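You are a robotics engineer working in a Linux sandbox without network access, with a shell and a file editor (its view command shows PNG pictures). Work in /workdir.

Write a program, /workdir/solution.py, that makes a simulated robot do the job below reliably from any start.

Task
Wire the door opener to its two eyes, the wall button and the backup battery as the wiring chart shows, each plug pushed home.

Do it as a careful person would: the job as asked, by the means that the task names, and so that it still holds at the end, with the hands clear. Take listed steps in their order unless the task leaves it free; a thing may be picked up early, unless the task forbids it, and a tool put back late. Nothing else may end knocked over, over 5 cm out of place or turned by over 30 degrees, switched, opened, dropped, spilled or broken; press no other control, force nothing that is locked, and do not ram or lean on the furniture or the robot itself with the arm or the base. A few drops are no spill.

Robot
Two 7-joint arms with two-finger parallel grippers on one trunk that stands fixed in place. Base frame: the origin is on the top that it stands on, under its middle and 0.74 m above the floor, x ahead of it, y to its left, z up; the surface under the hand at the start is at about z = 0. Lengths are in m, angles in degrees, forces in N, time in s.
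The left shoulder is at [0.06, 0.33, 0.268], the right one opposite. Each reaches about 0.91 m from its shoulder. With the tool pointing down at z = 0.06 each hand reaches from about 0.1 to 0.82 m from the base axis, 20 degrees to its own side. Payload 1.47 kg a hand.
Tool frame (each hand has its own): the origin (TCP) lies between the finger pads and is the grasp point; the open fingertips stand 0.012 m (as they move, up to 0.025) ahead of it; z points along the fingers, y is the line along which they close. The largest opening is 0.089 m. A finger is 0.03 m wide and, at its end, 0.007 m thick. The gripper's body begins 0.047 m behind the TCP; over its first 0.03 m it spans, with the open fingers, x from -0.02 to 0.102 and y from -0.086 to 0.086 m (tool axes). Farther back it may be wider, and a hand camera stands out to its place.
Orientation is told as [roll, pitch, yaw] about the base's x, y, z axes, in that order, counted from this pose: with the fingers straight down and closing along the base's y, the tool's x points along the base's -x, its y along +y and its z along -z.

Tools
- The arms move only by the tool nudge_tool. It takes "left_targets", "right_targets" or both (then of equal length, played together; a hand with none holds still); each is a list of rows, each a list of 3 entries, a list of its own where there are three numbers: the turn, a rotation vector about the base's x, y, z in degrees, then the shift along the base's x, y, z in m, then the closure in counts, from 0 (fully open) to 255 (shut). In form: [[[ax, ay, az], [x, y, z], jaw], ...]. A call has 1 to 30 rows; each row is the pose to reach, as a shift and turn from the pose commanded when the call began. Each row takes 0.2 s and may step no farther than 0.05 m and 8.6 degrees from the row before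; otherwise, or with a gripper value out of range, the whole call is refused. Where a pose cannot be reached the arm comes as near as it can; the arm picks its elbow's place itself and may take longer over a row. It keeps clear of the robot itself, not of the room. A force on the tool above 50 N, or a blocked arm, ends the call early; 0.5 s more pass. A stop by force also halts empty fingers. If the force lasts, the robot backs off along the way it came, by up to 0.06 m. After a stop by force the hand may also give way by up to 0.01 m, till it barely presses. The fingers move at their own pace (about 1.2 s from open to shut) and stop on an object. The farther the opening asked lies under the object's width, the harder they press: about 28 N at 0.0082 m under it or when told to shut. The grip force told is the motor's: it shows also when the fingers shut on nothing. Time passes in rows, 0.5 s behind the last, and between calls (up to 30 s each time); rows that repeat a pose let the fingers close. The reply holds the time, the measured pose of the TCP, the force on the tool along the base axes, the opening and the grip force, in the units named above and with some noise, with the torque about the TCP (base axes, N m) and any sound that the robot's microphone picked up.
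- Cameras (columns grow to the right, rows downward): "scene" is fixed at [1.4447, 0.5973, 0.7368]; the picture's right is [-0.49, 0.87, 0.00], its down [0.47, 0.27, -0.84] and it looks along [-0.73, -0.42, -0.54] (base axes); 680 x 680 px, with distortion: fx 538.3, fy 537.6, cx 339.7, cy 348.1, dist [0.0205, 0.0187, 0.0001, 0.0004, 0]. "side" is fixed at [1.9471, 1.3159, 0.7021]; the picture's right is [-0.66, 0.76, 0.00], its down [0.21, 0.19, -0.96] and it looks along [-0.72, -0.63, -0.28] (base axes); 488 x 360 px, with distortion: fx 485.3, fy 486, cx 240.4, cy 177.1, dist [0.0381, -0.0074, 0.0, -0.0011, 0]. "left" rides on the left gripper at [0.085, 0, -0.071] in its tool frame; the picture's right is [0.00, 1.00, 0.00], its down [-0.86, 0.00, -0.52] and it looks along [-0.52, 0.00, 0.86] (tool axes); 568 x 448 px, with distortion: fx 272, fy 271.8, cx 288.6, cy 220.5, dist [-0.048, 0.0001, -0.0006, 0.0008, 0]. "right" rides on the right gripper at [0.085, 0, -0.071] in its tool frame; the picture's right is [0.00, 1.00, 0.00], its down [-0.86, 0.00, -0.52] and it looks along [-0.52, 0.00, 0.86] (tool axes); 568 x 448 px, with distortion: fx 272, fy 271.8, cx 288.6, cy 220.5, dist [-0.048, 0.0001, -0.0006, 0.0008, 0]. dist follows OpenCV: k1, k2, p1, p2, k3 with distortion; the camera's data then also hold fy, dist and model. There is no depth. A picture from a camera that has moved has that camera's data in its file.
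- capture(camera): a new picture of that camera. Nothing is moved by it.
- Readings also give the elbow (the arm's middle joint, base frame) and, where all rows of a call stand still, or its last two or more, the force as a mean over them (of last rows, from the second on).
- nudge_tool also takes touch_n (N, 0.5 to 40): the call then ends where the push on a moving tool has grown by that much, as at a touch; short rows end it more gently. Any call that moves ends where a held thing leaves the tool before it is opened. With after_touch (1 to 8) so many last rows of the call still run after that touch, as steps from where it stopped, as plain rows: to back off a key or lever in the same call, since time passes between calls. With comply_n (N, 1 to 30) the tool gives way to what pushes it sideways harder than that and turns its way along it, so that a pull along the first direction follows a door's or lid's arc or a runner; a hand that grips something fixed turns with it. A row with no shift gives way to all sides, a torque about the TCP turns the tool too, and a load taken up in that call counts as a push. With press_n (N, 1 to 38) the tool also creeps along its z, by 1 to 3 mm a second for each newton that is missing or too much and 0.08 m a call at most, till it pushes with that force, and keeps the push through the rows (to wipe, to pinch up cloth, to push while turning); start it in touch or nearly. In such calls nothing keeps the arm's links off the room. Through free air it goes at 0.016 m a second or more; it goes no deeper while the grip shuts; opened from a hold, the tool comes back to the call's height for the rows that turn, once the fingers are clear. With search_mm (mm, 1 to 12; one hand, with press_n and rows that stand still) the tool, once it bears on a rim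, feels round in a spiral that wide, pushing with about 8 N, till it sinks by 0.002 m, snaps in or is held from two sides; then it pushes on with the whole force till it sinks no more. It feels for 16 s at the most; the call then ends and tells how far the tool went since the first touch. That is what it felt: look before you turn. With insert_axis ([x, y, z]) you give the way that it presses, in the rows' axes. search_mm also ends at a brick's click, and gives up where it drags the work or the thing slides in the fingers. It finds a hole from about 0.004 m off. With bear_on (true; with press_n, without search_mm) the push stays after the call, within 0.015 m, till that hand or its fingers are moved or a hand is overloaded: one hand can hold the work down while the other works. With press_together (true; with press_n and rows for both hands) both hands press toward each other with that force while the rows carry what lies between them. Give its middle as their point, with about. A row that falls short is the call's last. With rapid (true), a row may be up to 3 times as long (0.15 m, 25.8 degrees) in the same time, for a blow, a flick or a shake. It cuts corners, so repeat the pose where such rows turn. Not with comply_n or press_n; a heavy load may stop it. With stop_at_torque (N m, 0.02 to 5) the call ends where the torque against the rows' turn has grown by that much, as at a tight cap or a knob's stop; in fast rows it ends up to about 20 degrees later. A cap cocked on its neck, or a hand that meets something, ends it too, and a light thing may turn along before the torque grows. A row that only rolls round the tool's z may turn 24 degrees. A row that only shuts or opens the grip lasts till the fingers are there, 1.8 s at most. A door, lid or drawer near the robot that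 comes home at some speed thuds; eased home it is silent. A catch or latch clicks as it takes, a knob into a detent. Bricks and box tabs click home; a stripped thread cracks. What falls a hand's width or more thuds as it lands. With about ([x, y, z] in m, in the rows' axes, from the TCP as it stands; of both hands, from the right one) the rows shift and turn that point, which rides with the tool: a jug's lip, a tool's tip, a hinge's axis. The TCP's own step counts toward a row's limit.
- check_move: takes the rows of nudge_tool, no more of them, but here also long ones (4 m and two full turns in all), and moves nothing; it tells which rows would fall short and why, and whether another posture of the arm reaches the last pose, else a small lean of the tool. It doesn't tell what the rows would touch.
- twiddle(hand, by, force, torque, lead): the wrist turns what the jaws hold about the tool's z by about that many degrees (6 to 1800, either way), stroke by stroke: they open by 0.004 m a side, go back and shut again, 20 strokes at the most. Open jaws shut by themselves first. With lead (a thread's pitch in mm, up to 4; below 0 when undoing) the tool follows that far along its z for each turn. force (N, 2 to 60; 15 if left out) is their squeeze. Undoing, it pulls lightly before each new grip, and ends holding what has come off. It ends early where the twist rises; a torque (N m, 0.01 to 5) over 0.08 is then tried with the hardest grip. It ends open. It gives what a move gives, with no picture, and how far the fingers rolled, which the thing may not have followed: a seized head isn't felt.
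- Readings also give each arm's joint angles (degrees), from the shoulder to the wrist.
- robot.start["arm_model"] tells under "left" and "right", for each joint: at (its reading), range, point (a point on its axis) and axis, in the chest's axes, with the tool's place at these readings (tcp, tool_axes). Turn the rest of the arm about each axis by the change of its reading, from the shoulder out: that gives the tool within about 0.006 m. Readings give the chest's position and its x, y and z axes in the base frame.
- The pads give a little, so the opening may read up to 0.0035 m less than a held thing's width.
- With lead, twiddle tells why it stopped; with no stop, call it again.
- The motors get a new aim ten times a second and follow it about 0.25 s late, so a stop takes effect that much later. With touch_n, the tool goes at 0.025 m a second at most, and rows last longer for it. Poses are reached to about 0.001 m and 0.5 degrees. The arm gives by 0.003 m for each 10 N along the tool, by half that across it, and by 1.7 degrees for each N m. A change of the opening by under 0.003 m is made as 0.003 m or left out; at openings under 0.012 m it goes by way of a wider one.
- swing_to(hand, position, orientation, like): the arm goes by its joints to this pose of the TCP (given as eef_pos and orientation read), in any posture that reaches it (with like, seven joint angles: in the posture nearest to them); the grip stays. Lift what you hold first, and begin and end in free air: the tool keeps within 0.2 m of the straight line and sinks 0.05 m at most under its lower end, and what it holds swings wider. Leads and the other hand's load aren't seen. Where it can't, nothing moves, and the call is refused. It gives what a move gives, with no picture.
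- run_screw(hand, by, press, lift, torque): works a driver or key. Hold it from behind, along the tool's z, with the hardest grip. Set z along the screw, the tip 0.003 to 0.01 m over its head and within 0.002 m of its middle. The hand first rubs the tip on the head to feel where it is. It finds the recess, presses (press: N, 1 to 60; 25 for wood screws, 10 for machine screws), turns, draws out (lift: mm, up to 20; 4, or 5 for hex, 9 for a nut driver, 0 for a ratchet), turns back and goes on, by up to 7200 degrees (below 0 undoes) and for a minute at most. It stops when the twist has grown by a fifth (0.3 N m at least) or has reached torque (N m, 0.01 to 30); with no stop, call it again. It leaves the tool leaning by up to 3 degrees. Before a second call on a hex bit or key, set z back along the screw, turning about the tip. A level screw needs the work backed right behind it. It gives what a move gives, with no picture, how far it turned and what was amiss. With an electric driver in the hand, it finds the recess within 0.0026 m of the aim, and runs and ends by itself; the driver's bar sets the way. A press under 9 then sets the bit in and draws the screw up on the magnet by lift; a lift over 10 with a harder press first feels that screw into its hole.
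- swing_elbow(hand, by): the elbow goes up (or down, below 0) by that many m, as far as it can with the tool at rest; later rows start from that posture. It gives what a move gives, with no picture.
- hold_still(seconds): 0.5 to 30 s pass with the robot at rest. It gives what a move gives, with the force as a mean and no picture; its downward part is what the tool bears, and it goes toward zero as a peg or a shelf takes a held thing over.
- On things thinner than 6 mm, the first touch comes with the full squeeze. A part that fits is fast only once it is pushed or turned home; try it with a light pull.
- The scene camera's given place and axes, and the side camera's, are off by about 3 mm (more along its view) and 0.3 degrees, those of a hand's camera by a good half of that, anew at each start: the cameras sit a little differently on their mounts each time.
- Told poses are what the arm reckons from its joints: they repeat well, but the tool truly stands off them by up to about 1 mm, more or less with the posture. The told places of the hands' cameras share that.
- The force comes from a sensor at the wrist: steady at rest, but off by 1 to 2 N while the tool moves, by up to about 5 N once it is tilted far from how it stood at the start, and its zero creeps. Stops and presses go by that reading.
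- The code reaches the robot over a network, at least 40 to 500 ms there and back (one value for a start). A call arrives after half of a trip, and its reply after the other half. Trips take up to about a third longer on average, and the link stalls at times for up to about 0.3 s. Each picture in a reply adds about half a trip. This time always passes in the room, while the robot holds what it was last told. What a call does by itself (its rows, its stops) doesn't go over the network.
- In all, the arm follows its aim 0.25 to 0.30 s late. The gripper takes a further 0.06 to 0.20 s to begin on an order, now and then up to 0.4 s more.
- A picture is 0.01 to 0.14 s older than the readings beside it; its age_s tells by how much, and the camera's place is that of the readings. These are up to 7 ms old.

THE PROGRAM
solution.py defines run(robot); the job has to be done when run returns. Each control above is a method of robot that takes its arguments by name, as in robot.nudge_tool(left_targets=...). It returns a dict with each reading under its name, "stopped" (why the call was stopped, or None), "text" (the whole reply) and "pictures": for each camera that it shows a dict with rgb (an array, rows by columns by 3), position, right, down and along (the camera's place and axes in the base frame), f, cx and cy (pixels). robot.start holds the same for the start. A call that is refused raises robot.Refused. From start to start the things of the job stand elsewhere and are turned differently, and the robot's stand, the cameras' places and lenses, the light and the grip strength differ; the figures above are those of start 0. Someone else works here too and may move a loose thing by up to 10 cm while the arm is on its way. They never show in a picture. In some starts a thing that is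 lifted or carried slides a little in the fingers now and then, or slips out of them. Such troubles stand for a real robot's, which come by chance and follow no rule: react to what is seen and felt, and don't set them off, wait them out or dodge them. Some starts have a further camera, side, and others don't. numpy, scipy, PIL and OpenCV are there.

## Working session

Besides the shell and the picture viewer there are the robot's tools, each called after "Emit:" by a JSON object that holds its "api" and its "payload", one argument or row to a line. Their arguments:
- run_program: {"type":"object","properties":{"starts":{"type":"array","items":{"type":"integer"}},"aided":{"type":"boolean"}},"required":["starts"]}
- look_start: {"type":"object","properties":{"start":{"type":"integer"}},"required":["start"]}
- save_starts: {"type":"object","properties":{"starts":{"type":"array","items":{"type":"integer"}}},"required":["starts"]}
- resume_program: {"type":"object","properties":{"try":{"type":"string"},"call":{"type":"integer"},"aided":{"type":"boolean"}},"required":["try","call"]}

Start 0 reads:
time: 0.0
left_eef_pos: [0.3064, 0.3914, 0.431]
left_orientation: [0.0, 0.0, 0.0]
left_contact_force: [0.0, 0.0, 0.0]
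left_ft_torque: [0.0, 0.0, 0.0]
left_gripper_width: 0.0888
left_gripper_force: 0.0
left_joint angles: [-50.0, -42.2, 18.7, 115.7, 12.9, 104.6, 147.4]
left_elbow: [-0.03, 0.197, 0.5182]
right_eef_pos: [0.3182, 0.029, 0.4004]
right_orientation: [0.0, 0.1, 0.0]
right_contact_force: [0.0, 0.0, 0.0]
right_ft_torque: [0.0, 0.0, 0.0]
right_gripper_width: 0.0888
right_gripper_force: 0.1
right_joint angles: [49.0, -5.3, 4.9, 94.4, 0.5, 91.0, -126.2]
right_elbow: [0.0729, -0.308, 0.5651]
chest position: [-0.0001, 0.0, 0.2681]
chest axes: [[1.0, 0.0, 0.0], [0.0, 1.0, 0.0], [0.0, 0.0, 1.0]]
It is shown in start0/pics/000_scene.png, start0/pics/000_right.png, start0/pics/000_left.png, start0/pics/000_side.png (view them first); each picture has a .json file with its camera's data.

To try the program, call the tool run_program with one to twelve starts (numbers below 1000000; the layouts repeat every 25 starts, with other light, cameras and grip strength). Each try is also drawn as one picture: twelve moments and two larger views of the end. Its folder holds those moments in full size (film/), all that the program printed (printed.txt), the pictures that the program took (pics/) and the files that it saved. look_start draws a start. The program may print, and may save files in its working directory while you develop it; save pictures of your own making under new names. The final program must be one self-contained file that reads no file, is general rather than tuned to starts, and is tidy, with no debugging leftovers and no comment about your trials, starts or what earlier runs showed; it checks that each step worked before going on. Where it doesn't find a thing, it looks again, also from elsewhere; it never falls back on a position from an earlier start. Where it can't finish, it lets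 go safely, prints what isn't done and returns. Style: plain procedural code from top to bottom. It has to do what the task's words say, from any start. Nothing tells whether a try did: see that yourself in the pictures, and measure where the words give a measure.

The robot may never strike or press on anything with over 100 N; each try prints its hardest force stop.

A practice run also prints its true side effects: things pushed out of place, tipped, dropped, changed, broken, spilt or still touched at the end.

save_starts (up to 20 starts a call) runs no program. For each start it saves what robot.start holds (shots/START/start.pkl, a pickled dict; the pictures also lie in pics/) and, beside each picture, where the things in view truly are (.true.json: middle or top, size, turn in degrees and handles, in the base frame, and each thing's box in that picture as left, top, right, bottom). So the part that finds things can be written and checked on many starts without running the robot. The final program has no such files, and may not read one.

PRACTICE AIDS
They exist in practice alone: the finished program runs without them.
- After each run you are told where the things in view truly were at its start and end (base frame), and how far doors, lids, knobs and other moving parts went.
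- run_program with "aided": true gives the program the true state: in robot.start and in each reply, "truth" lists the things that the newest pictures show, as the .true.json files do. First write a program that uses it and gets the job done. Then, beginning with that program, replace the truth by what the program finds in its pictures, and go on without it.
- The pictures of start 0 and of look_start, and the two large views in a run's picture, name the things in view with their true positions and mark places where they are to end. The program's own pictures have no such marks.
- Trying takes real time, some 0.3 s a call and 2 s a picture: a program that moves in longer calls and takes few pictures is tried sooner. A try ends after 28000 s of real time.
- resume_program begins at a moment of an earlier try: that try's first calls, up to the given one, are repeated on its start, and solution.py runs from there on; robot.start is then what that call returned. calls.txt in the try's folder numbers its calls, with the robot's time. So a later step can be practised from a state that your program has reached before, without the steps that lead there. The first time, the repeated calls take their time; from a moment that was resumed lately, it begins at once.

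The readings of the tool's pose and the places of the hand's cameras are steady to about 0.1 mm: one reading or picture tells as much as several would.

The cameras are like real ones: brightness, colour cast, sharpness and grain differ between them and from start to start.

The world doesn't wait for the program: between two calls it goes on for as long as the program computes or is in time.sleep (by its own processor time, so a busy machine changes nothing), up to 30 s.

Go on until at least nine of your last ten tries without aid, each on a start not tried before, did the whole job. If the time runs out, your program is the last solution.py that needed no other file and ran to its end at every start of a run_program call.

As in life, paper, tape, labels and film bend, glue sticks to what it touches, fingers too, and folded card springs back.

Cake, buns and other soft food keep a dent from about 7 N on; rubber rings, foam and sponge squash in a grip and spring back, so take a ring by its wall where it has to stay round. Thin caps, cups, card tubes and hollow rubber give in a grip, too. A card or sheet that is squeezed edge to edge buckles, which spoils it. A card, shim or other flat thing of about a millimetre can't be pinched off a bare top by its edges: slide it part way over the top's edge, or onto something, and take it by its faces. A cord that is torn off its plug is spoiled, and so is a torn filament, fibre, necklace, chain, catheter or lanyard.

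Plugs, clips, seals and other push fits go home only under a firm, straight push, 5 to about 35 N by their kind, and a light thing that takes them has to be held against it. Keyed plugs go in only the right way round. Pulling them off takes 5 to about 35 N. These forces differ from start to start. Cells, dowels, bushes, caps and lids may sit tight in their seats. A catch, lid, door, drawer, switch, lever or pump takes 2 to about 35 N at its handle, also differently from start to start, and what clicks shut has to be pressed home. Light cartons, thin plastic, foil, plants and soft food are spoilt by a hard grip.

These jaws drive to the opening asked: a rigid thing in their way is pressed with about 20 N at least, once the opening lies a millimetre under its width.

```bash
cd /workdir; ls -laR . | head -100; cat start0/pics/*.json
```

```text
.:
total 16
drwxr-xr-x  4 agent agent 4096 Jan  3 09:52 .
drwxr-xr-x 22 root  root  4096 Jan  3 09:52 ..
drwxr-xr-x  2 agent agent 4096 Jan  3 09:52 pics
drwxr-xr-x  3 agent agent 4096 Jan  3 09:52 start0

./pics:
total 8
drwxr-xr-x 2 agent agent 4096 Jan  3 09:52 .
drwxr-xr-x 4 agent agent 4096 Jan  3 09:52 ..

./start0:
total 12
drwxr-xr-x 3 agent agent 4096 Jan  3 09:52 .
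drwxr-xr-x 4 agent agent 4096 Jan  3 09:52 ..
drwxr-xr-x 2 agent agent 4096 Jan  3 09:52 pics

./start0/pics:
total 1724
drwxr-xr-x 2 agent agent   4096 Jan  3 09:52 .
drwxr-xr-x 3 agent agent   4096 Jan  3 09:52 ..
-rw-r--r-- 1 agent agent    273 Jan  1  1970 000_left.json
-rw-r--r-- 1 agent agent 343549 Jan  1  1970 000_left.png
-rw-r--r-- 1 agent agent    274 Jan  1  1970 000_right.json
-rw-r--r-- 1 agent agent 329221 Jan  1  1970 000_right.png
-rw-r--r-- 1 agent agent    273 Jan  1  1970 000_scene.json
-rw-r--r-- 1 agent agent 763993 Jan  1  1970 000_scene.png
-rw-r--r-- 1 agent agent    272 Jan  1  1970 000_side.json
-rw-r--r-- 1 agent agent 298735 Jan  1  1970 000_side.png
{"position": [0.2204, 0.3914, 0.5021], "right": [-0.0011, 1.0, -0.0021], "down": [0.856, 0.0021, 0.5169], "along": [0.5169, -0.0013, -0.856], "f": 272.0, "cx": 288.6, "cy": 220.5, "fy": 271.8, "dist": [-0.048, 0.0001, -0.0006, 0.0008, 0], "model": "radial", "age_s": 0.028}{"position": [0.233, 0.0301, 0.4712], "right": [-0.0016, 1.0, -0.0026], "down": [0.8565, 0.0027, 0.5161], "along": [0.5161, -0.0013, -0.8565], "f": 272.0, "cx": 288.6, "cy": 220.5, "fy": 271.8, "dist": [-0.048, 0.0001, -0.0006, 0.0008, 0], "model": "radial", "age_s": 0.034}{"position": [1.4447, 0.5973, 0.7368], "right": [-0.4946, 0.8691, 0.0], "down": [0.4673, 0.266, -0.8431], "along": [-0.7328, -0.417, -0.5377], "f": 538.3, "cx": 339.7, "cy": 348.1, "fy": 537.6, "dist": [0.0205, 0.0187, 0.0001, 0.0004, 0], "model": "radial", "age_s": 0.063}{"position": [1.9471, 1.3159, 0.7021], "right": [-0.6557, 0.755, 0.0], "down": [0.2134, 0.1853, -0.9592], "along": [-0.7242, -0.629, -0.2826], "f": 485.3, "cx": 240.4, "cy": 177.1, "fy": 486.0, "dist": [0.0381, -0.0074, 0.0, -0.0011, 0], "model": "radial", "age_s": 0.105}
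```

View /workdir/start0/pics/000_scene.png

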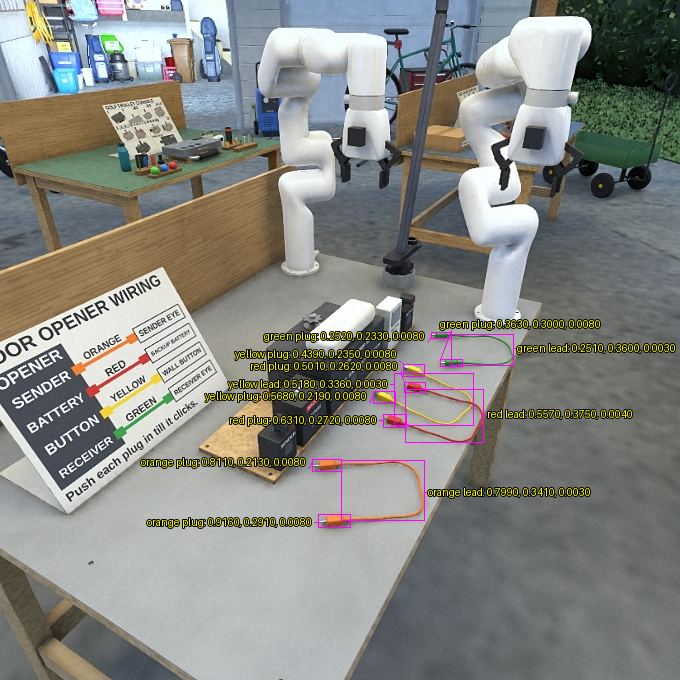

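View /workdir/start0/pics/000_right.png

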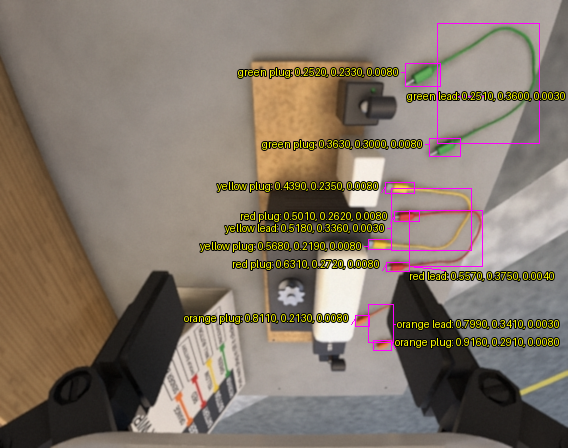

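View /workdir/start0/pics/000_left.png

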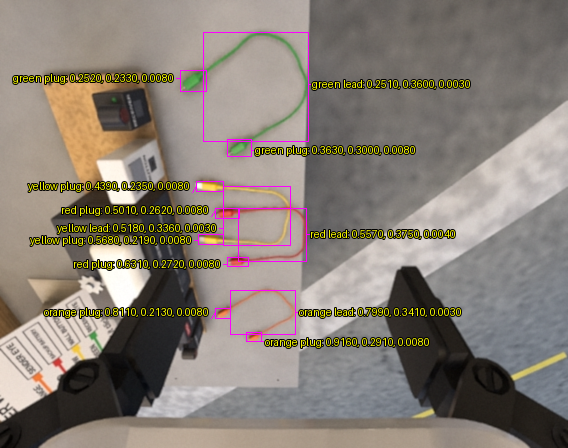

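View /workdir/start0/pics/000_side.png

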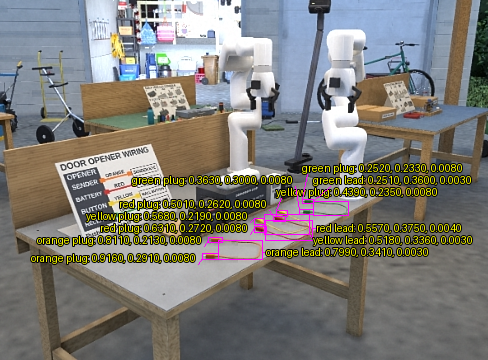

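Emit:
{"api": "save_starts", "payload": {
  "starts": [0,1,2,3,4,5,6,7,8,9,10,11,12,13,14,15,16,17,18,19]
}}

```text
shots/0: start.pkl, pics/000_scene.true.json, pics/000_right.true.json, pics/000_left.true.json, pics/000_side.true.json
shots/1: start.pkl, pics/000_scene.true.json, pics/000_right.true.json, pics/000_left.true.json, pics/000_side.true.json
shots/2: start.pkl, pics/000_scene.true.json, pics/000_right.true.json, pics/000_left.true.json, pics/000_side.true.json
shots/3: start.pkl, pics/000_scene.true.json, pics/000_right.true.json, pics/000_left.true.json, pics/000_side.true.json
shots/4: start.pkl, pics/000_scene.true.json, pics/000_right.true.json, pics/000_left.true.json, pics/000_side.true.json
shots/5: start.pkl, pics/000_scene.true.json, pics/000_right.true.json, pics/000_left.true.json, pics/000_side.true.json
shots/6: start.pkl, pics/000_scene.true.json, pics/000_right.true.json, pics/000_left.true.json, pics/000_side.true.json
shots/7: start.pkl, pics/000_scene.true.json, pics/000_right.true.json, pics/000_left.true.json, pics/000_side.true.json
shots/8: start.pkl, pics/000_scene.true.json, pics/000_right.true.json, pics/000_left.true.json, pics/000_side.true.json
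shots/9: start.pkl, pics/000_scene.true.json, pics/000_right.true.json, pics/000_left.true.json, pics/000_side.true.json
shots/10: start.pkl, pics/000_scene.true.json, pics/000_right.true.json, pics/000_left.true.json, pics/000_side.true.json
shots/11: start.pkl, pics/000_scene.true.json, pics/000_right.true.json, pics/000_left.true.json, pics/000_side.true.json
shots/12: start.pkl, pics/000_scene.true.json, pics/000_right.true.json, pics/000_left.true.json, pics/000_side.true.json
shots/13: start.pkl, pics/000_scene.true.json, pics/000_right.true.json, pics/000_left.true.json, pics/000_side.true.json
shots/14: start.pkl, pics/000_scene.true.json, pics/000_right.true.json, pics/000_left.true.json, pics/000_side.true.json
shots/15: start.pkl, pics/000_scene.true.json, pics/000_right.true.json, pics/000_left.true.json, pics/000_side.true.json
shots/16: start.pkl, pics/000_scene.true.json, pics/000_right.true.json, pics/000_left.true.json, pics/000_side.true.json
shots/17: start.pkl, pics/000_scene.true.json, pics/000_right.true.json, pics/000_left.true.json, pics/000_side.true.json
shots/18: start.pkl, pics/000_scene.true.json, pics/000_right.true.json, pics/000_left.true.json, pics/000_side.true.json
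shots/19: start.pkl, pics/000_scene.true.json, pics/000_right.true.json, pics/000_left.true.json, pics/000_side.true.json
```

```bash
cd /workdir; nproc; free -g; python3 -c "
import sys, numpy, scipy, cv2, PIL; print(sys.version, numpy.__version__, scipy.__version__, cv2.__version__, PIL.__version__)"; pip list 2>/dev/null; fc-list | head
```

```text
2
               total        used        free      shared  buff/cache   available
Mem:               3           0           3           0           0           3
Swap:              0           0           0
3.13.15 (main, Aug  5 2026, 12:25:43) [GCC 15.3.0] 2.3.5 1.16.1 4.12.0 12.3.0bash: fc-list: command not found
```

Emit:
{"api": "save_starts", "payload": {
  "starts": [20,21,22,23,24]
}}

```text
shots/20: start.pkl, pics/000_scene.true.json, pics/000_right.true.json, pics/000_left.true.json, pics/000_side.true.json
shots/21: start.pkl, pics/000_scene.true.json, pics/000_right.true.json, pics/000_left.true.json, pics/000_side.true.json
shots/22: start.pkl, pics/000_scene.true.json, pics/000_right.true.json, pics/000_left.true.json, pics/000_side.true.json
shots/23: start.pkl, pics/000_scene.true.json, pics/000_right.true.json, pics/000_left.true.json, pics/000_side.true.json
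shots/24: start.pkl, pics/000_scene.true.json, pics/000_right.true.json, pics/000_left.true.json, pics/000_side.true.json
```

```bash
cd /workdir; mkdir -p v; cat > mont.py <<'E'
import sys, cv2, numpy as np
def mont(ims, cols, out, labels=None):
    h=max(i.shape[0] for i in ims); w=max(i.shape[1] for i in ims)
    rows=(len(ims)+cols-1)//cols
    M=np.zeros((rows*h,cols*w,3),np.uint8)
    for k,i in enumerate(ims):
        if i.ndim==2: i=cv2.cvtColor(i,cv2.COLOR_GRAY2BGR)
        M[k//cols*h:k//cols*h+i.shape[0],k%cols*w:k%cols*w+i.shape[1]]=i
        if labels is not None: cv2.putText(M,str(labels[k]),(k%cols*w+5,k//cols*h+18),0,0.6,(255,0,255),2)
    cv2.imwrite(out,M)
E
python3 -c "
from mont import *
for a in range(0,25,9):
    ss=list(range(a,min(a+9,25)))
    mont([cv2.imread(f'shots/{s}/pics/000_scene.png') for s in ss],3,f'v/sc{a}.png',ss)
"; ls shots/*/pics/*side.png | wc -l
```

```text
25
```

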